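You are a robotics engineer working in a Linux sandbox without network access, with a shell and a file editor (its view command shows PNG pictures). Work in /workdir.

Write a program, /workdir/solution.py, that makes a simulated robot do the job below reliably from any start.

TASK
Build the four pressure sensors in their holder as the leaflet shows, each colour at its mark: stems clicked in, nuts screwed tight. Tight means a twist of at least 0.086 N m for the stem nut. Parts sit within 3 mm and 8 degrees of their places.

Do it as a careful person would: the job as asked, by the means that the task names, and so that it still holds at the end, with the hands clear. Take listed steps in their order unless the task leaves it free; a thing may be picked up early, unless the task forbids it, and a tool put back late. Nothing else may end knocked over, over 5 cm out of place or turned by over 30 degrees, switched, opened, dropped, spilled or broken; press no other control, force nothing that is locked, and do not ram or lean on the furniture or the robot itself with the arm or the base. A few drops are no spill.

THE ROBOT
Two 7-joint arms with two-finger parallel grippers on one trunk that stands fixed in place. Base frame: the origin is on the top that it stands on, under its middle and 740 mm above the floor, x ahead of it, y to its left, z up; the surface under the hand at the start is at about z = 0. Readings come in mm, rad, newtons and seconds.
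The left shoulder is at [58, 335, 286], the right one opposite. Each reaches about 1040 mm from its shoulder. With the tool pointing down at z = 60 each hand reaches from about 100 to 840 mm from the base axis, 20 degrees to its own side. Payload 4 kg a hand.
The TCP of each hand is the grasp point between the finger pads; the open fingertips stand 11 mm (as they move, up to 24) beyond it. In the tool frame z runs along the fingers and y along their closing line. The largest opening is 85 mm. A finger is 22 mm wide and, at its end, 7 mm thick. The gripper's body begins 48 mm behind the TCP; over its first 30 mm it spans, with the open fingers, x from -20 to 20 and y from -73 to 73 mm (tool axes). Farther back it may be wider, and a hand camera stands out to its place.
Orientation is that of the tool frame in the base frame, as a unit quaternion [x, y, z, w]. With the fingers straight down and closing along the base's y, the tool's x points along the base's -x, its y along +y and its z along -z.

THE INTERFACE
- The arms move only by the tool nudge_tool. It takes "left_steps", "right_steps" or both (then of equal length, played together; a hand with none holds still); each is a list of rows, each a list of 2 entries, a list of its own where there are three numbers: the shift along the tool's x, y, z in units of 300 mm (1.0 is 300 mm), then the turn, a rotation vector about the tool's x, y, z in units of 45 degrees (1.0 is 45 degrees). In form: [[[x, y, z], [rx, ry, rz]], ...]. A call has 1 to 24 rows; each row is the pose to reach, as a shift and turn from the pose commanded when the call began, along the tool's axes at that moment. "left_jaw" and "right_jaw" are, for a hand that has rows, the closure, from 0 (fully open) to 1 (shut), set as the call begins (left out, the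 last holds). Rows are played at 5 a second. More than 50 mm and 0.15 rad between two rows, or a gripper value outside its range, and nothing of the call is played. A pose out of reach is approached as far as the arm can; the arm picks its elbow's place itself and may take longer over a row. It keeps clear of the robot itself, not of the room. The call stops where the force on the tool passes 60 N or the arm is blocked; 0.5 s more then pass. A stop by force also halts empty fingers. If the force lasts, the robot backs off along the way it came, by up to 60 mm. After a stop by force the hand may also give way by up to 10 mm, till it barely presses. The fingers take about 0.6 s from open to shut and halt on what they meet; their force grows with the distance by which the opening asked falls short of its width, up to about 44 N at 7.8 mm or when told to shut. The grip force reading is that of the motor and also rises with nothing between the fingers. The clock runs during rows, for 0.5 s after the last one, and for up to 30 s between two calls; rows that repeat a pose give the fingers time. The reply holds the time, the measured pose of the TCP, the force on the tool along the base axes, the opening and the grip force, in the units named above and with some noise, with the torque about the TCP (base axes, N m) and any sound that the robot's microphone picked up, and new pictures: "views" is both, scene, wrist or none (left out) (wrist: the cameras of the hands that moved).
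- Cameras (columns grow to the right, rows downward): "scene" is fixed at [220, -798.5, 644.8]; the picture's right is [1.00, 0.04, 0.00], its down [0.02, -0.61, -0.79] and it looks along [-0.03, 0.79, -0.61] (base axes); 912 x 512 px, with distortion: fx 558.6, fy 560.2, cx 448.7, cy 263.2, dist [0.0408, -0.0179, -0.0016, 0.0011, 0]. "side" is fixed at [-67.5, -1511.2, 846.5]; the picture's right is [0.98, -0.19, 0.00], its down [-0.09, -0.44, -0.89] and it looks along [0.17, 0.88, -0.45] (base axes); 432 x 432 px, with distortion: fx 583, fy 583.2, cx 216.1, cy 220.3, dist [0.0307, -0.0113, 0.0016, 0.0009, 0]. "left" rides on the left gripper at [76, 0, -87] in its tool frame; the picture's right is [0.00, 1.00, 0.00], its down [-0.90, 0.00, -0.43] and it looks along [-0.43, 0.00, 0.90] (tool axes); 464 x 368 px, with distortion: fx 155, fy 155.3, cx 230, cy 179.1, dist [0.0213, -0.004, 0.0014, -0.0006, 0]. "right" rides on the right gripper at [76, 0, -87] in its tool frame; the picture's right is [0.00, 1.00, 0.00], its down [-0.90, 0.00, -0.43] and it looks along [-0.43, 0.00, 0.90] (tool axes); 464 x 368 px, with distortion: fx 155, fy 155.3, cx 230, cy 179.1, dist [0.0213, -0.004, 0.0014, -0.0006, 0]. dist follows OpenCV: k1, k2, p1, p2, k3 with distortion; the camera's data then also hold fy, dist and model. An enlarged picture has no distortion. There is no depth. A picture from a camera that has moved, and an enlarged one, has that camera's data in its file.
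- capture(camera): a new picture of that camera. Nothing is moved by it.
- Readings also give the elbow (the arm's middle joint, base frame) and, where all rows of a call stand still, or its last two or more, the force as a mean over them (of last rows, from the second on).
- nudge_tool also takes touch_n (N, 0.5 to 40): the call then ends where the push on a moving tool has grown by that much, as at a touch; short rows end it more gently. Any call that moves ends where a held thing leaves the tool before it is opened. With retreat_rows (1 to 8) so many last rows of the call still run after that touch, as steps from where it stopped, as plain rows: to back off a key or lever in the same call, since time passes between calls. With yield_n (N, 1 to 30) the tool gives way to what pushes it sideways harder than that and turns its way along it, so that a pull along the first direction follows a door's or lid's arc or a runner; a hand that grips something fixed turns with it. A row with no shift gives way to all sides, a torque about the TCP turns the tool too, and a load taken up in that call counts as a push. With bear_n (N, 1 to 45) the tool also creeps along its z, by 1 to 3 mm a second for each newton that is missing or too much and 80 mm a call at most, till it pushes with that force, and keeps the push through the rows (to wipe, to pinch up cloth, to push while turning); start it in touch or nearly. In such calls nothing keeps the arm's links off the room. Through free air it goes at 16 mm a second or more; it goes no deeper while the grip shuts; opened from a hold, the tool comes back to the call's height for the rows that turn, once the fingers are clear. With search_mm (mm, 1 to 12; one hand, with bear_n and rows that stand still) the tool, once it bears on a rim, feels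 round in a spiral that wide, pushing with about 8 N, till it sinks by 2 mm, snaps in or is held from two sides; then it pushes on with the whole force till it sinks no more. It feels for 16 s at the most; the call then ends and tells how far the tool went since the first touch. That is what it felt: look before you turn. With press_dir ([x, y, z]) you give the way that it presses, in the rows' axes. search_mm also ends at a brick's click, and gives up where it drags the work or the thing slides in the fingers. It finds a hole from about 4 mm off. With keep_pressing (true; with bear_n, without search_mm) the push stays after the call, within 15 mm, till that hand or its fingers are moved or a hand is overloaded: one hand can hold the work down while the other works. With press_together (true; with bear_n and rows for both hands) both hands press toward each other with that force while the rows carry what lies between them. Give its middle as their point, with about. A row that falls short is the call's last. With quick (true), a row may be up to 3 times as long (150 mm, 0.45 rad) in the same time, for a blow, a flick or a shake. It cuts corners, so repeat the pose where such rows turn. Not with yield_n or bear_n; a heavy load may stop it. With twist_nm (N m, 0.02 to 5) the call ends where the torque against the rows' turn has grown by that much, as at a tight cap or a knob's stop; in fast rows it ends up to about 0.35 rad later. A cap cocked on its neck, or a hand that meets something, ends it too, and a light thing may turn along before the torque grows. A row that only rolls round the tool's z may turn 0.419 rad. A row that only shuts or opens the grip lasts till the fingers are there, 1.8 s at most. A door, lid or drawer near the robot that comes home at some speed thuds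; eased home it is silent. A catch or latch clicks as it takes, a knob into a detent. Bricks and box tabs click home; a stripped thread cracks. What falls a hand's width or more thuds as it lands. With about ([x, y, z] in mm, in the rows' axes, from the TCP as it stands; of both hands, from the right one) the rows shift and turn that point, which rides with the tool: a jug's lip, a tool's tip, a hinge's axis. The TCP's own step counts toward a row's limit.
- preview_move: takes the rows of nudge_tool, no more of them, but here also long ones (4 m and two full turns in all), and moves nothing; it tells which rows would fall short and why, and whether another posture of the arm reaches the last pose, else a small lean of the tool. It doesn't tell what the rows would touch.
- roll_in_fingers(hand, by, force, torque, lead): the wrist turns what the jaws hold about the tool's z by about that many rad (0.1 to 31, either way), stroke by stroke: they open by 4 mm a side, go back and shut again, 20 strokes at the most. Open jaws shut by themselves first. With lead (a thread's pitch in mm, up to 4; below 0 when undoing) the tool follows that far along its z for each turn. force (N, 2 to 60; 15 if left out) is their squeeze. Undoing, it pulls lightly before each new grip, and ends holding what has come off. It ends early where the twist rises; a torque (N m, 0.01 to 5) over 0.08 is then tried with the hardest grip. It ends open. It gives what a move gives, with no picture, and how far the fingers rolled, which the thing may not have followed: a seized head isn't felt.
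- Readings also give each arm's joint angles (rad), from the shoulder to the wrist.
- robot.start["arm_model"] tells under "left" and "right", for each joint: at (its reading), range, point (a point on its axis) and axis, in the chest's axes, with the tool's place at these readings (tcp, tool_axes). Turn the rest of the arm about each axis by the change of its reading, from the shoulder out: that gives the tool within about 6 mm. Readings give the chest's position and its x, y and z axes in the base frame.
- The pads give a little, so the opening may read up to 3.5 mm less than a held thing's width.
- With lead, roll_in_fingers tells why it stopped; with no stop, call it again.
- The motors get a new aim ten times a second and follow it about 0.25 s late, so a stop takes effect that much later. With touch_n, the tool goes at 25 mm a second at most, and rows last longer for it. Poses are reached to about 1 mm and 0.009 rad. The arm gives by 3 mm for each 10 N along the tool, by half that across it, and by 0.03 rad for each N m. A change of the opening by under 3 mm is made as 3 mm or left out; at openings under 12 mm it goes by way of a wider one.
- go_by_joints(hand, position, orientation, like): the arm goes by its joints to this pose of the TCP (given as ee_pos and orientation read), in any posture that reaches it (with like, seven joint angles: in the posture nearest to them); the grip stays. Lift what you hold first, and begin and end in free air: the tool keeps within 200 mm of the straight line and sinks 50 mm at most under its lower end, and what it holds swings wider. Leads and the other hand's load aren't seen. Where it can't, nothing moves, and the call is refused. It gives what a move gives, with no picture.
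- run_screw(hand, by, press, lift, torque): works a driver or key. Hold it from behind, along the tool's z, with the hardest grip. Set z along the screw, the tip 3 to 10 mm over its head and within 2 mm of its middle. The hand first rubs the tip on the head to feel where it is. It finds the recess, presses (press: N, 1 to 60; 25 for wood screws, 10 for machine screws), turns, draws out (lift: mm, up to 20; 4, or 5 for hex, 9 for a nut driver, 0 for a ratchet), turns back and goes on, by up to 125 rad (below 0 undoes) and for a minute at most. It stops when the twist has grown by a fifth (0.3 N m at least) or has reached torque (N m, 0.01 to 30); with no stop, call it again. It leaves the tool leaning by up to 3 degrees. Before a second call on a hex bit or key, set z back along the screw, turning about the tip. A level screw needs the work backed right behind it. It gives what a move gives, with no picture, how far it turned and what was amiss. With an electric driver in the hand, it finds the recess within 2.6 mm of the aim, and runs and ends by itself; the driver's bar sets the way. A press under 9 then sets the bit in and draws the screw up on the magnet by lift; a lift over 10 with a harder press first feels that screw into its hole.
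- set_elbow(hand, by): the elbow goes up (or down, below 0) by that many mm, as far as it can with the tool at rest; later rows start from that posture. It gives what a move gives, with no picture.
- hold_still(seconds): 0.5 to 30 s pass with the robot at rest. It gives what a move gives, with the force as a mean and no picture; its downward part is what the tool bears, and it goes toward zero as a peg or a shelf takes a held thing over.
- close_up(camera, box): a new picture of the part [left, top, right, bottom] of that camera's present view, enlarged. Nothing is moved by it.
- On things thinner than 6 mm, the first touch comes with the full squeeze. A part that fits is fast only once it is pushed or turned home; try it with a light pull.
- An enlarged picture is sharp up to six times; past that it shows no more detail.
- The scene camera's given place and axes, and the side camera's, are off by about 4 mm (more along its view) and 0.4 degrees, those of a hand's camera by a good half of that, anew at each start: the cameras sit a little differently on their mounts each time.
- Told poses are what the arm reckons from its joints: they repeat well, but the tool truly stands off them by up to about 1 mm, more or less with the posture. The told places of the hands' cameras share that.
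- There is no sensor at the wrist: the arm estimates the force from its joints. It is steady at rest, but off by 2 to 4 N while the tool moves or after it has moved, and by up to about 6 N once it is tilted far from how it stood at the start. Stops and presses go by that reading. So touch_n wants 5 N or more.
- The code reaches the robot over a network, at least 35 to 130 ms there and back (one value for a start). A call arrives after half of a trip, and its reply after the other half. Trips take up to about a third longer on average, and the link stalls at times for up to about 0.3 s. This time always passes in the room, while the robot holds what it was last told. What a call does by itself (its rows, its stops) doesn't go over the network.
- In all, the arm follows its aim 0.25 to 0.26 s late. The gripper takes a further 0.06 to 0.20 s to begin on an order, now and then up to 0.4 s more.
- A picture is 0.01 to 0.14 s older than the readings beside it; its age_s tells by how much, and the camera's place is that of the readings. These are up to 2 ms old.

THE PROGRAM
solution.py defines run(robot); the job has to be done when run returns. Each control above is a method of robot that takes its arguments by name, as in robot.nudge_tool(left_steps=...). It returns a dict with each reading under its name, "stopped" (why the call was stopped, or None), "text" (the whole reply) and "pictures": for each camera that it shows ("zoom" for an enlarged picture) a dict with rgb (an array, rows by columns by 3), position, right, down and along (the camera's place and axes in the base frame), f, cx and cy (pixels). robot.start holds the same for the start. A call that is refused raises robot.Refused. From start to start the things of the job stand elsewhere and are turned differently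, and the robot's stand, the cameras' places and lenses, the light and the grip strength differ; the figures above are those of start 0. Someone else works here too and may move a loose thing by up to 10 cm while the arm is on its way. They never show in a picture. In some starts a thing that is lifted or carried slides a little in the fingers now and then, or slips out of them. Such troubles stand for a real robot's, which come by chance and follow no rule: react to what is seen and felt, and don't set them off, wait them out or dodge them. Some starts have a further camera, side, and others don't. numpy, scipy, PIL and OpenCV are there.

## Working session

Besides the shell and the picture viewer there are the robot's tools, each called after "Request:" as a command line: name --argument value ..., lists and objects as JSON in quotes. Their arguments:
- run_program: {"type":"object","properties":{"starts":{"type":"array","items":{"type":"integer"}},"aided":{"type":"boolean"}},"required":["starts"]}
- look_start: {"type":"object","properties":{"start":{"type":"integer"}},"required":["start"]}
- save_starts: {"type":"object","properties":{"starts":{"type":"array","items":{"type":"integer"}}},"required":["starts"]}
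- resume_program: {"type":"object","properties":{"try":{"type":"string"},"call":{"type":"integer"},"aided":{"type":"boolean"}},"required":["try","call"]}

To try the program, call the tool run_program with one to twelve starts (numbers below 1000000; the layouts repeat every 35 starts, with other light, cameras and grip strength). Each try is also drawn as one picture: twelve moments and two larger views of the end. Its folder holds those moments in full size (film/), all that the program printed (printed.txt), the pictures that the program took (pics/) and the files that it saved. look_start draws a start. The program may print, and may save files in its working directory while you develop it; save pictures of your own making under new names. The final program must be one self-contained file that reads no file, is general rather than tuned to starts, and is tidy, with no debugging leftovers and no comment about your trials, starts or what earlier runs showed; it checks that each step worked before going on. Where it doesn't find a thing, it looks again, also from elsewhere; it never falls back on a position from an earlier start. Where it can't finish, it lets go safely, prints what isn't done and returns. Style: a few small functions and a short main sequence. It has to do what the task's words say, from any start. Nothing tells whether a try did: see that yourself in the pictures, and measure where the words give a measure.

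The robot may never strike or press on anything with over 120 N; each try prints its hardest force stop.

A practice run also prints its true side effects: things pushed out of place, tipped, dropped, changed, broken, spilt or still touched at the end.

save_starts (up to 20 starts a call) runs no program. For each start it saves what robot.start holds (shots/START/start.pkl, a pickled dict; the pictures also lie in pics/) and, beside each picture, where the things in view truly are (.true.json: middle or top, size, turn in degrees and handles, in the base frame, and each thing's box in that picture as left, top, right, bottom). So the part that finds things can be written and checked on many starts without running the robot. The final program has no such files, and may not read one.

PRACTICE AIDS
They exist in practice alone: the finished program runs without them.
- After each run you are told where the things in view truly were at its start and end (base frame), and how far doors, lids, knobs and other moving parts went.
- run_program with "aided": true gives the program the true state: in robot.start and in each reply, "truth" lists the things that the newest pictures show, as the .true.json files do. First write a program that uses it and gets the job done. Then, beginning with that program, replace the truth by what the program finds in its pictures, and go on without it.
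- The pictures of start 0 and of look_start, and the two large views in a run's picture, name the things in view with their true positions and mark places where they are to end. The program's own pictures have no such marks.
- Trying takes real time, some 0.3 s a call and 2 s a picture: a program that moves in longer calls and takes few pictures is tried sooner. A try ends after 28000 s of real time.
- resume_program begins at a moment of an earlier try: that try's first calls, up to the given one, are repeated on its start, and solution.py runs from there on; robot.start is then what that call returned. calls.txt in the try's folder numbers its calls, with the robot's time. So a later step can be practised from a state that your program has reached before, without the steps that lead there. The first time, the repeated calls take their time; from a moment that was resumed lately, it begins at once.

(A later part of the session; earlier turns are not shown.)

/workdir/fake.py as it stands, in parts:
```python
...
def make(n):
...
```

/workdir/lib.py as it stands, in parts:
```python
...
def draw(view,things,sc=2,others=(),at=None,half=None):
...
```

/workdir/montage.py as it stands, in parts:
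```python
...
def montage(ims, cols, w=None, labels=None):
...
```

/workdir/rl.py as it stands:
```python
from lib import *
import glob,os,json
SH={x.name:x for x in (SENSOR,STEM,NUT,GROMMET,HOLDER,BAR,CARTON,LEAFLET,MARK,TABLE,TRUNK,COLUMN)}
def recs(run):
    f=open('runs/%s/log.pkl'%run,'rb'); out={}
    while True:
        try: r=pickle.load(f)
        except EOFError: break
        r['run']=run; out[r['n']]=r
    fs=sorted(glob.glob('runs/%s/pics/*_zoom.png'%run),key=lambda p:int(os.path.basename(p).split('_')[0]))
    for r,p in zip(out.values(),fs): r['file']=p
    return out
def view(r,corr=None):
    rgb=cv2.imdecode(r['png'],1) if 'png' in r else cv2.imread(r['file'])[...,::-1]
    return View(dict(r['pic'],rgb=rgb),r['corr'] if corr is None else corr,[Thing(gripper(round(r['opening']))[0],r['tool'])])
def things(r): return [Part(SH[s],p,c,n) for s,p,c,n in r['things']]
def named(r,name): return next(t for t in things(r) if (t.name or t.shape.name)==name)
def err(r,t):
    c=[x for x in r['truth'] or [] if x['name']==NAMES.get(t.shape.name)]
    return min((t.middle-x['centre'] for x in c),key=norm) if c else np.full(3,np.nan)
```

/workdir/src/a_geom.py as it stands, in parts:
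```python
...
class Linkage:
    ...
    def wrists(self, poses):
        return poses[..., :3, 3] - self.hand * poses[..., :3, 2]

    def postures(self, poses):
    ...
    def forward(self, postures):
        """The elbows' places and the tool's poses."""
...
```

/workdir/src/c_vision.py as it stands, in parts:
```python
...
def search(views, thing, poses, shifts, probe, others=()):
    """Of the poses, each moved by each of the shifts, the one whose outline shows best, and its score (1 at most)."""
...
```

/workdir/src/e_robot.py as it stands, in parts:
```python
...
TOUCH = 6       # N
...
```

```bash
cd /workdir && cat > tb <<'EOF'
#!/bin/bash
# tb run pattern before [after] [max] [width]
grep -m${5:-1} -B$3 -A${4:-0} -E "$2" runs/$1/log.txt | sed -e 's/stopped in row \([0-9]*\) ([a-z]* hand): the force on the tool changed.*/TOUCH\1/; s/; the commanded.*//; s/  */ /g; s/\[ /[/g' -e "s/'//g; s/ sensor's//" | cut -c1-${6:-170}
EOF
chmod +x tb; ./tb 019_start1 REFUSED 10; echo; ./tb 019_start5 "> screw" 0 34 1 200; echo; ./tb 019_start26 "TROUBLE" 9
```

```text
 519 829.0 > stand_over red sensors nut
 521 831.0 . nudge l 6 [378.8 126.5 109.4] F [-0.1 0.7 -0.4] Tz 0.01 o25.9 g0 
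 522 832.2 . nudge l 3 {left_jaw: 0.71} [378.8 126.5 109.4] F [-0.1 0.6 -0.4] Tz 0.00 o25.9 g0 
 523 832.2 < track red sensor 0.65 [379.1 126.3 16.5] ax[1. 0. 0.] ERR[-0.9 1.3 -0.5] 
 524 833.6 . nudge l 3 [379.4 126.5 100.7] F [-1.1 0.5 1.3] Tz 0.12 o25.9 g0 
 524 833.6 < stand_over red sensors nut left,[379.1 126.3 72. ] 
 524 833.6 tilt 0 q [0.69 0.47 0.16 2.03 -0.12 0.65 0.07]
 525 837.7 . nudge l 17 {touch_n: 6} [379.1 125.9 72.2] F [0. 0.8 0.3] Tz 0.04 o25.9 g0 
 526 860.2 . roll_ l 0 {by: 6.28, lead: 1.0, torque: 0.14} [379.4 125.8 70.8] F [-1. 0.5 -0.3] Tz -0.09 o22.7 g0 fingers rolled: 6.283 | strokes: 3
 527 863.9 . nudge l 24 [378.3 126.2 71.6] F [0.4 0.6 -1.2] Tz -0.11 o22.7 g0 left hand out of reach, approached as far as the arm can: row 11 (row 11: joint 6, 7 at its 
 528 863.9 REFUSED nudge_tool row 1 steps farther than a row can; nothing moved

 541 771.2 > screw red sensors nut
 541 771.2 > stand_over red sensors nut
 543 774.2 . nudge l 12 [380.9 176. 109.5] F [0.6 -1. 0.8] Tz -0.04 o25.9 g0 
 544 775.4 . nudge l 3 {left_jaw: 0.71} [380.9 176. 109.5] F [0.6 -1.1 0.8] Tz -0.03 o25.9 g0 
 545 775.4 < track red sensor 0.75 [380.7 175.5 16.5] ax[1. 0. 0.] ERR[0.7 0.5 -0.5] 
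 546 776.6 . nudge l 3 [381. 175.9 100.5] F [0.2 -1.2 1.4] Tz 0.04 o25.9 g0 
 546 776.6 < stand_over red sensors nut left,[380.7 175.5 72. ] 
 546 776.6 tilt 0 q [0.54 0.43 0.13 2.1 -0.09 0.62 1.74]
 547 780.6 . nudge l 17 {touch_n: 6} [381.2 175.6 72. ] F [1.7 -0.2 1.6] Tz 0.17 o25.9 g0 
 548 812.6 . roll_ l 0 {by: 6.28, lead: 1.0, torque: 0.14} [379.7 174.8 70.9] F [0.4 -0.4 -0.1] Tz -0.06 o24.8 g0 fingers rolled: 6.283 | strokes: 4
 549 813.8 . nudge l 3 [380.7 175.4 71.8] F [0.5 -1.2 -0.2] Tz -0.06 o24.8 g0 
 550 845.1 . roll_ l 0 {by: 6.28, lead: 1.0, torque: 0.14} [381. 175.9 71.4] F [0.6 -0.9 -0.3] Tz 0.00 o22.9 g0 fingers rolled: 6.283 | strokes: 4
 551 846.2 . nudge l 3 [381. 175.9 71.3] F [0.1 -1.1 -0.2] Tz 0.00 o22.9 g0 
 552 877.9 . roll_ l 0 {by: 6.28, lead: 1.0, torque: 0.14} [380.6 175.2 71.7] F [-1.6 -0.4 -1.2] Tz -0.13 o22.9 g0 fingers rolled: 6.283 | strokes: 4
 553 879.1 . nudge l 3 [380.6 175.2 71.7] F [-1.5 -0.5 -1.1] Tz -0.14 o22.9 g0 
 554 910.7 . roll_ l 0 {by: 6.28, lead: 1.0, torque: 0.14} [379.7 174.8 70.9] F [-0.4 -1.4 -0.9] Tz 0.15 o22.9 g0 fingers rolled: 6.283 | strokes: 4
 555 911.8 . nudge l 3 [380.6 175.2 72. ] F [-1.2 -1.2 -0.8] Tz 0.12 o22.9 g0 
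 556 943.4 . roll_ l 0 {by: 6.28, lead: 1.0, torque: 0.14} [379.6 175.5 71.5] F [-0.4 -1.6 0.3] Tz 0.16 o22.9 g0 fingers rolled: 6.283 | strokes: 4
 557 944.6 . nudge l 3 [381. 175.9 71.8] F [-1.6 -2.1 0.8] Tz 0.14 o22.9 g0 
 558 982.4 . roll_ l 0 {by: 6.28, lead: 1.0, torque: 0.14} [379.7 175. 72.1] F [0.6 0.2 0.9] Tz 0.08 o22.9 g0 fingers rolled: 5.637 | strokes: 5 | stopped: the twist at the wrist rose to the torque as
 559 983.6 . nudge l 3 [380.9 175.5 72.3] F [0.7 -1. -1.2] Tz 0.04 o22.9 g0 
 560 994.5 . roll_ l 0 {by: 6.28, lead: 1.0, torque: 0.14} [380.9 175.4 72.1] F [-0.6 -1.9 -0.5] Tz 0.14 o22.9 g0 fingers rolled: 0.017 | strokes: 2 | stopped: the twist at the wrist rose to the torqu
 560 994.5 > press red sensors nut
 560 994.5 > stand_over red sensors nut
 562 996.3 . nudge l 6 [381. 175.9 110. ] F [-1.3 -1.5 -1. ] Tz 0.03 o22.9 g0 
 563 998.0 . set_e l 0 {by: 300} [380.5 175.7 109.7] F [0.3 -1.8 0.4] Tz 0.07 o22.9 g0 
 564 999.4 . nudge l 3 {left_jaw: 0.88} [380.5 175.6 109.7] F [0.2 -1.8 0.4] Tz 0.08 o10.8 g0 
 565 999.4 < track red sensor 0.77 [380.6 175.3 16.5] ax[1. 0.02 0. ] ERR[0.6 0.3 -0.5] 
 566 1000.6 . nudge l 3 [380.5 175.5 100.9] F [-0.7 -2. 1.9] Tz 0.18 o10.8 g0 
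 566 1000.6 < stand_over red sensors nut left,[380.6 175.3 82.3] 
 566 1000.6 tilt 0 q [0.3 0.44 -0.19 2.09 0.13 0.62 1.5 ]
 567 1003.8 . nudge l 14 {touch_n: 6} [380.7 175.3 82.1] F [1.1 -1.4 2.6] Tz 0.21 o10.8 g0 TOUCH13
 568 1005.0 . nudge l 3 [380.4 174.8 107.6] F [0.2 -0.8 -1.5] Tz -0.10 o10.8 g0 
 568 1005.0 > build_in yellow sensors nut
 568 1005.0 > inspect yellow sensors nut

 436 659.5 > inspect blue sensors grommet
 438 663.4 . nudge r 12 [210.2 252. 119.1] F [-2.5 1.8 -3.1] Tz 0.19 o13.3 g0 
 439 664.5 . set_e r 0 {by: 300} [210.5 252. 119.4] F [-3.5 1.7 -2.8] Tz 0.12 o13.3 g0 
 441 666.0 . nudge r 4 [229.2 325.6 120.5] F [-1.5 2.9 -2.9] Tz -0.07 o13.3 g0 
 442 666.0 < find_part blue sensors grommet 0.58,[107.8 320.4 0. ] [107.8 320.4 4.5] ax[0. 0. 1.] ERR[-272.2 296.4 -28.5] 
 442 666.0 < settle blue sensors grommet [105.8 319.7 0. ] [105.8 319.7 4.5] ax[0. 0. 1.] ERR[-274.2 295.7 -28.5] 
 442 666.0 < inspect blue sensors grommet True 
 442 666.0 > pick blue sensors grommet
 442 666.0 > reach_for blue sensors grommet
 442 666.0 TROUBLE no hand can get at it
```

```bash
cd /workdir && ./tb 019_start1 TROUBLE 14; echo; ./tb 019_start5 "TROUBLE its top" 42; echo;  ./tb 019_start5 "TROUBLE the fing" 14; echo; ./tb 019_start10 "TROUBLE" 8 0 1 300; grep -h search_mm runs/019*/log.txt | cut -c1-400
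```

```text
 172 225.9 < inspect blue sensor True 
 172 225.9 > pick blue sensor
 172 225.9 > reach_for blue sensor
 174 230.8 . nudge r 18 [528.2 -334.6 367.4] F [0.3 0.3 -0.8] Tz 0.12 o0.0 g26 
 175 232.2 . set_e r 0 {by: 300} [528.2 -334.7 367.4] F [0.1 0.4 -0.3] Tz 0.02 o0.0 g26 
 177 236.0 . nudge l 15 [439.3 252.4 69. ] F [-2.1 0.3 -0.7] Tz 0.01 o0.0 g27 
 178 237.6 . nudge l 3 {left_jaw: 0.55} [439.3 252.7 69. ] F [-1.9 -0.4 -0.8] Tz 0.01 o38.1 g0 
 178 237.6 < reach_for blue sensor left,[0. 0. 31.4],26 
 178 237.6 tilt 0 q [0.22 0.55 0.03 2.03 -0.03 0.56 1.23]
 179 237.6 < track blue sensor 0.88 [438.8 252.9 8.5] ax[-0.18 0.98 0. ] ERR[-0.2 0.9 -0.5] 
 180 239.0 . nudge l 3 [438. 253.4 69. ] F [-1.6 0.2 -0.3] Tz 0.07 o38.1 g0 
 181 243.9 . nudge l 21 {touch_n: 6} [438.3 253.3 31.5] F [0. 0.3 1.4] Tz 0.11 o38.1 g0 
 182 245.3 . nudge l 3 {left_jaw: 0.8} [438.3 253.3 31.5] F [-0.1 0.3 1.4] Tz 0.12 o16.7 g0 
 183 246.9 . nudge l 3 {left_jaw: 0.64} [438.3 253.3 31.4] F [0. 0.3 1.5] Tz 0.12 o30.8 g0 
 183 246.9 TROUBLE the fingers did not get hold of it

 447 643.5 . set_e r 0 {by: 300} [689.8 -346.2 350.6] F [-0.7 -0.8 -1.7] Tz 0.08 o13.1 g0 
 452 643.5 < find_part blue sensors grommet 0.68,[546.2 -584.7 8.9] [545.7 -580.2 8.9] ax[-0.1 0.99 0. ] ERR[165.7 -614.2 -24.1] 
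 452 643.5 > inspect blue sensors grommet
 454 647.4 . nudge r 14 [506.6 -629.4 120.4] F [-0.5 -2.3 0. ] Tz 0.13 o13.1 g0 
 456 648.8 . nudge r 4 [584.1 -628.6 120.5] F [-0.5 -0.2 -1.8] Tz -0.02 o13.1 g0 
 457 648.8 < find_part blue sensors grommet 0.57,[576.7 -589.1 0. ] [576.7 -589.1 4.5] ax[0. 0. 1.] ERR[196.7 -623.1 -28.5] 
 457 648.8 < settle blue sensors grommet [577.6 -585.5 3.2] [577.2 -588.1 6.8] ax[-0.1 -0.58 0.81] ERR[197.2 -622.1 -26.2] 
 457 648.8 < inspect blue sensors grommet True 
 457 648.8 > pick blue sensors grommet
 457 648.8 > reach_for blue sensors grommet
 459 651.3 . nudge r 8 [577.4 -591.7 66. ] F [-0.4 0.4 0.3] Tz 0.01 o13.1 g0 
 460 652.7 . nudge r 3 {right_jaw: 0.67} [577.4 -591.7 66. ] F [-0.5 0.3 0.3] Tz 0.01 o28.1 g0 
 460 652.7 < reach_for blue sensors grommet right,[4.9 8.6 23.1],17.80 
 460 652.7 tilt 6 q [-0.61 0.93 -0.18 1.21 0.06 1.07 1.8 ]
 461 652.7 < track blue sensors grommet 0.46 [574. -586.6 6.8] ax[-0.07 -0.58 0.81] ERR[194. -620.6 -26.2] 
 462 653.9 . nudge r 3 [576.1 -590.3 65.8] F [0. 0.5 -0.2] Tz -0.06 o28.1 g0 
 463 658.8 . nudge r 22 {touch_n: 6} [574. -589.6 27.1] F [-1.4 -0.7 -0.5] Tz -0.04 o28.1 g0 
 464 660.2 . nudge r 3 {right_jaw: 0.82} [574. -589.6 27. ] F [-1.4 -0.7 -0.5] Tz -0.06 o15.1 g0 
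 464 660.2 < pick blue sensors grommet right 
 464 660.2 > carry 
 466 665.5 . nudge r 23 [389.1 -32.5 113.4] F [-0.8 -1.4 -0.7] Tz -0.10 o15.1 g0 
 466 665.5 < carry [380.8 -34.5 28. ],True 
 466 665.5 tilt 30 q [0.62 0.88 0.02 1.28 -0.19 1.49 -0.28]
 466 665.5 > insert 
 467 665.5 < track blue sensor 0.58 [380. -34.9 16.5] ax[1. -0. 0.] ERR[0. 0.1 -0.5] 
 467 665.5 prior [380. -34.9 95.3] ax[0. -0. 1.] ERR[-0. -68.9 62.3]
 467 665.5 < track_held blue sensors grommet [380.7 -34.6 76.6] [379.6 -34.9 81. ] ax[-0.23 -0.07 0.97] ERR[-0.4 -68.9 48. ] 
 468 666.7 . nudge r 3 [389.5 -32.1 97.8] F [-1.2 -2.4 0.9] Tz -0.21 o15.1 g0 
 469 672.1 . nudge r 24 {touch_n: 6} [388.9 -32.5 52.7] F [0.3 -1.6 0.9] Tz -0.19 o15.1 g0 
 470 673.5 . nudge r 4 {touch_n: 6} [390. -31.7 51.5] F [-0.4 -2. 1.2] Tz -0.19 o15.1 g0 TOUCH4
 471 674.9 . nudge r 3 {right_jaw: 0.69} [390. -31.8 51.4] F [-0.1 -2. 0.3] Tz -0.17 o25.9 g0 
 471 674.9 > press blue sensors grommet
 471 674.9 > stand_over blue sensors grommet
 473 677.7 . nudge r 11 [379.8 -35.2 109. ] F [-1.9 -0.2 0.7] Tz -0.03 o25.9 g0 
 474 679.1 . nudge r 3 {right_jaw: 0.84} [379.8 -35.2 109. ] F [-1.9 -0.2 0.7] Tz -0.03 o13.1 g0 
 475 679.1 < track blue sensor 0.61 [379.8 -34.5 16.5] ax[1. -0. 0.] ERR[-0.2 0.5 -0.5] 
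 476 680.3 . nudge r 3 [379.8 -35.1 101.5] F [-1.6 -0.6 -0.1] Tz 0.08 o13.1 g0 
 476 680.3 < stand_over blue sensors grommet right,[379.8 -34.5 61.3] 
 476 680.3 tilt 0 q [0.75 0.56 0.02 1.84 -0.02 0.74 -0.21]
 477 685.7 . nudge r 24 {touch_n: 6} [379.9 -34.5 56.4] F [-1.2 -1.3 0.2] Tz 0.14 o13.1 g0 
 478 686.4 . nudge r 1 {touch_n: 6} [379.8 -34.5 56.3] F [-1. -1.3 0.7] Tz -0.05 o13.1 g0 
 479 687.7 . nudge r 3 [379.7 -34.4 81.5] F [-1.5 0.4 -0.2] Tz -0.14 o13.1 g0 
 479 687.7 TROUBLE its top is -5 mm off its height

 620 1275.2 < find_part green sensors nut 0.94,[219.6 -263.2 0. ] [219.6 -263.2 10.5] ax[0. 0. 1.] ERR[0.6 -0.2 -0.5] 
 620 1275.2 < settle green sensors nut [219.6 -263.2 0. ] [219.6 -263.2 10.5] ax[0. 0. 1.] ERR[0.6 -0.2 -0.5] 
 620 1275.2 < inspect green sensors nut True 
 620 1275.2 > pick green sensors nut
 620 1275.2 > reach_for green sensors nut
 622 1278.3 . nudge l 11 [220.1 -263.4 67.2] F [-1.5 -0.3 0. ] Tz 0.04 o10.8 g0 
 623 1279.8 . nudge l 3 {left_jaw: 0.68} [220.1 -263.4 67.2] F [-1.5 -0.3 0. ] Tz 0.05 o26.8 g0 
 623 1279.8 < reach_for green sensors nut left,[0. 0. 29.8],14.80 
 623 1279.8 tilt 0 q [1.26 0.95 -0.1 1.15 0.1 1.05 1.15]
 624 1279.8 < track green sensors nut 0.92 [219.9 -262.1 10.5] ax[0. 0. 1.] ERR[0.9 0.9 -0.5] 
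 625 1281.2 . nudge l 4 [219.5 -261.9 68.4] F [-0.4 -2. -0.6] Tz -0.06 o26.8 g0 
 626 1286.2 . nudge l 22 {touch_n: 6} [219.5 -262. 29.9] F [0. 0. 1.5] Tz 0.24 o26.8 g0 
 627 1287.7 . nudge l 3 {left_jaw: 0.93} [219.5 -262.1 30.2] F [0. 0. 2.] Tz 0.24 o16.4 g39 
 628 1289.1 . nudge l 3 {left_jaw: 0.75} [219.5 -262.1 30.1] F [0. -0.1 1.5] Tz 0.23 o21.2 g0 
 628 1289.1 TROUBLE the fingers did not get hold of it

 265 308.3 . nudge l 22 {touch_n: 6} [329. -418. 26.5] F [-1.2 0. 0. ] Tz 0.37 o18.9 g0 
 266 309.9 . nudge l 3 {left_jaw: 0.99} [329.4 -418.1 27. ] F [0. -0.8 1.1] Tz 0.28 o9.6 g37 
 266 309.9 < pick red sensors stem left cpu1.2
 266 309.9 > carry 
 267 309.9 . preview left hand would fall short: row 3, 4, 5, 6, 7, 8, 9, 10, 11, 12, 13, 14, 15, 16, 17, 18, 19, 20, 21, 22, 23, 24 (row 3: the arm would meet the other arm; short by 10.0 mm and 0.122 rad; another posture of the arm reaches the last pose)
 268 309.9 . preview left hand would fall short: row 2, 3, 4, 5, 6, 7, 8, 9, 10, 11, 12, 13, 14, 15, 16, 17, 18, 19, 20, 21, 22, 23, 24 (row 2: the arm would meet the other arm; short by 10.0 mm and 0.0 rad; another posture of the arm reaches the last pose)
 269 309.9 . preview left hand would fall short: row 2, 3, 4, 5, 6, 7, 8, 9, 10, 11, 12, 13, 14, 15, 16, 17, 18, 19, 20, 21, 22, 23, 24 (row 2: the arm would meet the other arm; short by 23.0 mm and 0.0 rad; another posture of the arm reaches the last pose)
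 271 311.5 . nudge l 24 [328.5 -417.9 77.8] F [0.3 -1.3 0.5] Tz 0.15 o9.6 g38 left hand out of reach, approached as far as the arm can: row 3 (row 3: the arm would meet the other arm; short by 10.0 mm and 0.0 rad)
 271 311.5 TROUBLE the left arm fell short (out of reach)
 318  491.9     . nudge r 2 {'bear_n': 10, 'search_mm': 4} [ 394.5 -103.6   48.2] F [1.7 1.  9. ] Tz 0.08 o9.7 g33 the right tool went since the first touch: [-0.1, -4.1, -3.6]
 426  519.7     . nudge l 2 {'bear_n': 10, 'search_mm': 4} [392.2 -12.3  58.4] F [ 0.5 -0.2  0.5] Tz -0.12 o9.6 g38 the left tool went since the first touch: [-0.7, 3.1, -9.2] | stopped in row 2 (left hand): it sank and bears again, or is held from two sides; the commanded pose is now the measured one
 133  176.0     . nudge r 2 {'bear_n': 10, 'search_mm': 4} [378.4 -45.7  39.3] F [-2.4  2.2  3.7] Tz -0.13 o25.9 g28 the right tool went since the first touch: [-0.6, -0.5, -0.4]
 295  432.4     . nudge r 2 {'bear_n': 10, 'search_mm': 4} [ 379.6 -187.1   67.9] F [-1.3  1.9  1.8] Tz 0.10 o9.7 g35 the right tool went since the first touch: [-0.4, -0.9, -7.2] | stopped in row 2 (right hand): it sank and bears again, or is held from two sides; the commanded pose is now the measured one
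 314  457.6     . nudge r 2 {'bear_n': 10, 'search_mm': 4} [381.2 -33.1  68.8] F [ 0.5 -1.5  1.2] Tz 0.05 o9.5 g41 the right tool went since the first touch: [0.2, 0.2, -6.4] | stopped in row 2 (right hand): it sank and bears again, or is held from two sides; the commanded pose is now the measured one
```

```bash
cd /workdir && cat > held.sh <<'EOF'
#!/bin/bash
# inserts whose prior or tracked error is over a limit
for r in "${@:2}"; do grep -h -A1 "  prior" $r/log.txt | grep -v '^--' | paste - - | python3 -c "
import sys,re
n=0
for l in sys.stdin:
    e=[[float(x) for x in m.split()] for m in re.findall(r'ERR\[(.*?)\]',l)]; n+=1
    if len(e)==2 and (max(map(abs,e[0][:2]+e[1][:2]))>$1 or abs(e[0][2])>$1+0.5): print('$r'[5:],l.split()[0],re.search(r'track_held (.*?) \[',l).group(1).split()[-1],e,re.findall(r'ax\[(.*?)\]',l)[1])
"; done
EOF
chmod +x held.sh; ./held.sh 1.5 runs/019*; ./tb 019_start10 "TROUBLE" 15 12 1 150 | grep -v preview; python3 - <<'EOF'
from fake import *
c=make(10); L=c.arms[1].links; print(L.upper,L.fore,L.hand,L.shoulder,L.postures(c.arms[1].parking),L.forward(L.postures(c.arms[1].parking))[0])
from rl import *
r=[r for r in recs('019_start10').values() if r['n']==263][0]; L=c.arms[0].links; print(L.wrists(r['tool']),L.forward(L.postures(r['tool']))[0])
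EOF
```

```text
019_start1 132 sensor [[1.8, 0.0, -0.1], [0.6, 0.1, 1.8]] -1.    0.    0.01
019_start1 350 stem [[0.5, -0.9, -1.3], [-0.5, 1.6, -2.2]]  0.07 -0.1   0.99
019_start1 407 grommet [[-0.1, -2.1, 1.9], [-0.3, -15.6, 15.3]] 0.   0.23 0.97
019_start1 433 grommet [[-0.3, -2.4, 2.7], [-0.3, -2.7, 3.5]]  0.   -0.04  1.  
019_start1 460 grommet [[0.3, -1.0, 3.7], [0.0, -1.0, 4.0]]  0.01 -0.01  1.  
019_start10 640 grommet [[-0.6, -0.3, 0.3], [-10.5, -3.1, -8.9]] -0.31 -0.09  0.95
019_start10 646 grommet [[0.1, 0.1, -1.5], [5.4, 0.9, 8.0]] -0.22 -0.06  0.97
019_start10 652 grommet [[0.1, 0.2, -1.3], [4.7, 1.3, 7.7]] -0.26 -0.06  0.96
019_start26 103 sensor [[-1.8, -0.3, 0.2], [-0.8, -0.0, 1.8]]  1.  0. -0.
019_start26 156 sensor [[-1.8, -0.5, -0.0], [-0.9, -0.3, 1.2]] 1.   0.   0.01
019_start26 183 sensor [[-2.1, -0.4, 0.6], [-1.6, -0.3, 2.2]]  1. -0.  0.
019_start26 211 stem [[-0.5, -1.9, -0.2], [-0.2, -1.8, -0.5]] 0.02 0.02 1.  
019_start26 292 stem [[-2.0, -1.5, -0.0], [-1.7, -1.5, -0.6]] 0.01 0.01 1.  
019_start26 378 grommet [[0.5, -1.1, -0.3], [-1.3, 7.1, 10.6]] -0.02  0.1   0.99
019_start26 410 grommet [[0.4, 1.0, 0.4], [8.5, 9.2, -11.6]] 0.25 0.24 0.94
019_start26 498 nut [[0.7, -4.7, 0.2], [0.6, -4.0, 1.4]] -0.01  0.01  1.  
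019_start5 391 grommet [[-0.7, -0.1, -0.4], [-14.6, 3.8, -16.2]] -0.29  0.08  0.95
019_start5 397 grommet [[0.1, -0.4, -1.1], [-8.7, 2.2, -8.0]] -0.31  0.08  0.95
019_start5 403 grommet [[-0.0, -0.0, -1.2], [-7.5, 2.1, -6.2]] -0.35  0.1   0.93
019_start5 422 grommet [[0.5, 0.1, -2.2], [4.9, 4.3, 10.6]] -0.16 -0.16  0.98
019_start5 428 grommet [[-0.1, -0.1, -2.1], [-0.1, 0.0, 1.1]] 0.02 0.02 1.  
019_start5 467 grommet [[-0.0, -68.9, 62.3], [-0.4, -68.9, 48.0]] -0.23 -0.07  0.97
019_start5 511 grommet [[-0.3, -0.1, -0.3], [-6.0, -0.6, 11.6]]  0.45 -0.    0.89
 260 299.5 . nudge l 12 [327.3 -418.2 64.8] F [0.8 0.4 1. ] Tz 0.07 o0.0 g31 
 261 300.7 . set_e l 0 {by: 300} [327.5 -418.6 64.4] F [0.2 -0.8 -0.3] Tz 0.15 o0.0 g30 
 262 302.1 . nudge l 3 {left_jaw: 0.78} [327.5 -418.6 64.4] F [0.2 -0.9 -0.3] Tz 0.15 o18.9 g0 
 262 302.1 < reach_for red sensors stem left,[-21.2 0. 36. ],10.00 cpu1.2
 262 302.1 tilt 36 q [1.27 1.1 -0.2 1.04 0.92 0.65 1.93]
 263 302.1 < track red sensors stem 0.69 [336.7 -425.8 6.4] ax[-0.73 0.68 -0.1 ] ERR[0.7 0.2 0.4] 
 264 303.4 . nudge l 3 [328.8 -417.6 64.7] F [0.3 -0.5 0.1] Tz 0.16 o18.9 g0 
 265 308.3 . nudge l 22 {touch_n: 6} [329. -418. 26.5] F [-1.2 0. 0. ] Tz 0.37 o18.9 g0 
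 266 309.9 . nudge l 3 {left_jaw: 0.99} [329.4 -418.1 27. ] F [0. -0.8 1.1] Tz 0.28 o9.6 g37 
 266 309.9 < pick red sensors stem left cpu1.2
 266 309.9 > carry 
 271 311.5 . nudge l 24 [328.5 -417.9 77.8] F [0.3 -1.3 0.5] Tz 0.15 o9.6 g38 left hand out of reach, approached as far as the arm can: row 3 (row 3: 
 271 311.5 TROUBLE the left arm fell short (out of reach)
 271 311.5 > carry 
 279 320.7 . nudge l 24 [285.9 -132. 72.4] F [0.2 -0.9 0.4] Tz -0.06 o9.6 g38 
 280 323.7 . nudge l 12 [270.6 -20.2 46.4] F [-0.3 -0.9 0.3] Tz 0.09 o9.6 g38 
 281 324.8 . set_e l 0 {by: 300} [270.7 -20.4 46.6] F [-0.2 -0.2 -0.5] Tz 0.06 o9.6 g38 
 281 324.8 < carry [233.1 -20. 9.2],False cpu2.3
 281 324.8 tilt 36 q [0.61 0.93 -0.2 1.56 -0.29 1.16 -0.58]
420.8619133831809 314.51177355254606 309.5002746364326 [  64.87 -327.83  285.8 ] [0.   0.38 1.2  0.   1.57 0.  ] [ 220.36 -327.83  676.88]
[ 193.87 -294.19  314.31] [138.44 -31.28 477.43]
```

```bash
cd /workdir && cat > tmp/a.py <<'EOF'
from rl import *
ims=[];lab=[]
for run,ns in (('019_start26',(498,292,378)),('019_start1',(407,460,315,350)),('019_start10',(423,640)),('019_start5',(391,422,311))):
    R=recs(run)
    for n in ns:
        r=R[n]; v=view(r); p=named(r,r['held']); ims.append(draw(v,[p],1)); lab.append('%s %d %s'%(run[9:],n,err(r,p).round(1)))
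cv2.imwrite('tmp/m.png',montage(ims,4,380,lab))
EOF
python3 - < tmp/a.py; ./lg 019_start5 391 408 130 | grep -v -E "carry|tilt|track_held|insert"; ./lg 019_start1 315 322 130 | grep -v -E "carry|track_held|insert";  ./lg 019_start10 423 427 130 | grep -v -E "carry|track_held|insert"
```

```text
 391 566.7 < track green sensor 0.54 [379.2 35. 16.5] ax[1. 0. 0.] ERR[0.2 1. -0.5] 
 391 566.7 prior [380.3 35.9 94.6] ax[-0. -0. 1.] ERR[-0.7 -0.1 -0.4]
 392 568.0 . nudge r 3 [379.5 34.9 101.3] F [-1.3 -2.5 0.1] Tz 0.06 o16.0 g2 
 393 571.6 . nudge r 24 {'touch_n': 6} [380.1 34.9 79.1] F [-0.6 0.1 -3.1] Tz -0.09 o17.6 g7 TOUCH15
 394 572.8 . nudge r 3 [379.6 34.6 100.3] F [0.2 -0.5 -2.5] Tz -0.06 o17.6 g8 
 396 574.4 . nudge r 5 [379. 35.6 116.7] F [-0.9 -0.7 -2.2] Tz 0.08 o17.6 g7 
 397 574.4 < track green sensor 0.65 [379.1 35.2 16.5] ax[1. -0. 0.] ERR[-0.9 1.2 -0.5] 
 397 574.4 prior [379.1 35.6 94.9] ax[-0. -0. 1.] ERR[0.1 -0.4 -1.1]
 398 575.6 . nudge r 3 [379.1 35.5 101.7] F [-2.8 -0.4 -1.6] Tz -0.11 o17.6 g8 
 399 579.0 . nudge r 24 {'touch_n': 6} [379.4 35.4 79.6] F [0.5 -1. 1.2] Tz 0.15 o17.6 g7 TOUCH14
 400 580.2 . nudge r 3 [378.7 35. 100.2] F [0.3 -1.8 -1.5] Tz -0.05 o17.6 g8 
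 402 581.8 . nudge r 5 [378.9 35. 116.6] F [0.1 -0.5 -1. ] Tz 0.06 o17.6 g8 
 403 581.8 < track green sensor 0.60 [379. 35.2 16.5] ax[1. -0. 0.] ERR[0. 1.2 -0.5] 
 403 581.8 prior [379. 35. 94.8] ax[0. 0. 1.] ERR[-0. -0. -1.2]
 404 583.1 . nudge r 3 [377. 35.7 100.9] F [-0.1 -1.8 0. ] Tz 0.10 o17.6 g8 
 405 585.2 . nudge r 24 {'touch_n': 6} [377.8 36. 93. ] F [-0.4 -1.7 -1.6] Tz -0.01 o17.6 g8 TOUCH8
 406 586.3 . nudge r 3 [377.6 35.3 113.5] F [0.4 -0.9 -2.6] Tz -0.08 o17.6 g8 
 408 587.9 . nudge r 5 [378.3 35.6 116.3] F [0.3 -1.4 -2.4] Tz 0.02 o17.6 g8 
 315 470.6 < track blue sensor 0.23 [379.7 -84.1 16.5] ax[1. -0. 0.] ERR[-0.3 0.9 -0.5] 
 315 470.6 prior [379.1 -83.8 70.8] ax[-0. 0. 1.] ERR[0.1 0.2 -0.2]
 316 472.1 . nudge r 3 [394.2 -99.7 66.4] F [-1.5 1.2 0.9] Tz 0.22 o9.7 g34 
 317 474.3 . nudge r 11 {'touch_n': 6} [395.1 -99.4 58.8] F [-0.9 0.8 -1.1] Tz 0.18 o9.7 g33 TOUCH8
 318 491.9 . nudge r 2 {'bear_n': 10, 'search_mm': 4} [394.5 -103.6 48.2] F [1.7 1. 9. ] Tz 0.08 o9.7 g33 the right tool went sinc
 319 493.8 . nudge r 3 {'right_jaw': 0.76} [394.5 -103.7 48.3] F [-0.7 0.8 -0.3] Tz 0.04 o20.5 g0 
 319 493.8 > press blue sensor's stem
 319 493.8 > stand_over blue sensor's stem
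 321 499.4 . nudge r 24 [515.2 -313. 342.2] F [-0.1 -0.1 -0.2] Tz 0.02 o20.5 g0 
 322 501.1 . nudge r 5 [528.3 -334.9 365.8] F [1.1 -0.6 -0.8] Tz 0.03 o20.5 g0 
 423 508.6 < track red sensor 0.65 [378.8 -28.7 16.5] ax[1. -0.01 0. ] ERR[-2.2 -3.7 -0.5] 
 423 508.6 prior [380.5 -24.9 71.2] ax[0.01 0. 1. ] ERR[0.5 1.1 0.2]
 424 509.9 . nudge l 3 [392.3 -15.5 72.3] F [-0.2 0.7 -0.7] Tz 0.14 o9.6 g37 
 425 511.6 . nudge l 10 {'touch_n': 6} [392.6 -15.2 67.7] F [-0.3 0. 0.3] Tz 0.03 o9.6 g38 TOUCH6
 426 519.7 . nudge l 2 {'bear_n': 10, 'search_mm': 4} [392.2 -12.3 58.4] F [0.5 -0.2 0.5] Tz -0.12 o9.6 g38 the left tool went sin
 427 521.1 . nudge l 3 {'left_jaw': 0.76} [392.2 -12.3 58.4] F [-0.1 -0.9 -1. ] Tz -0.12 o20.3 g0 
 427 521.1 > press red sensor's stem
 427 521.1 > stand_over red sensor's stem
```

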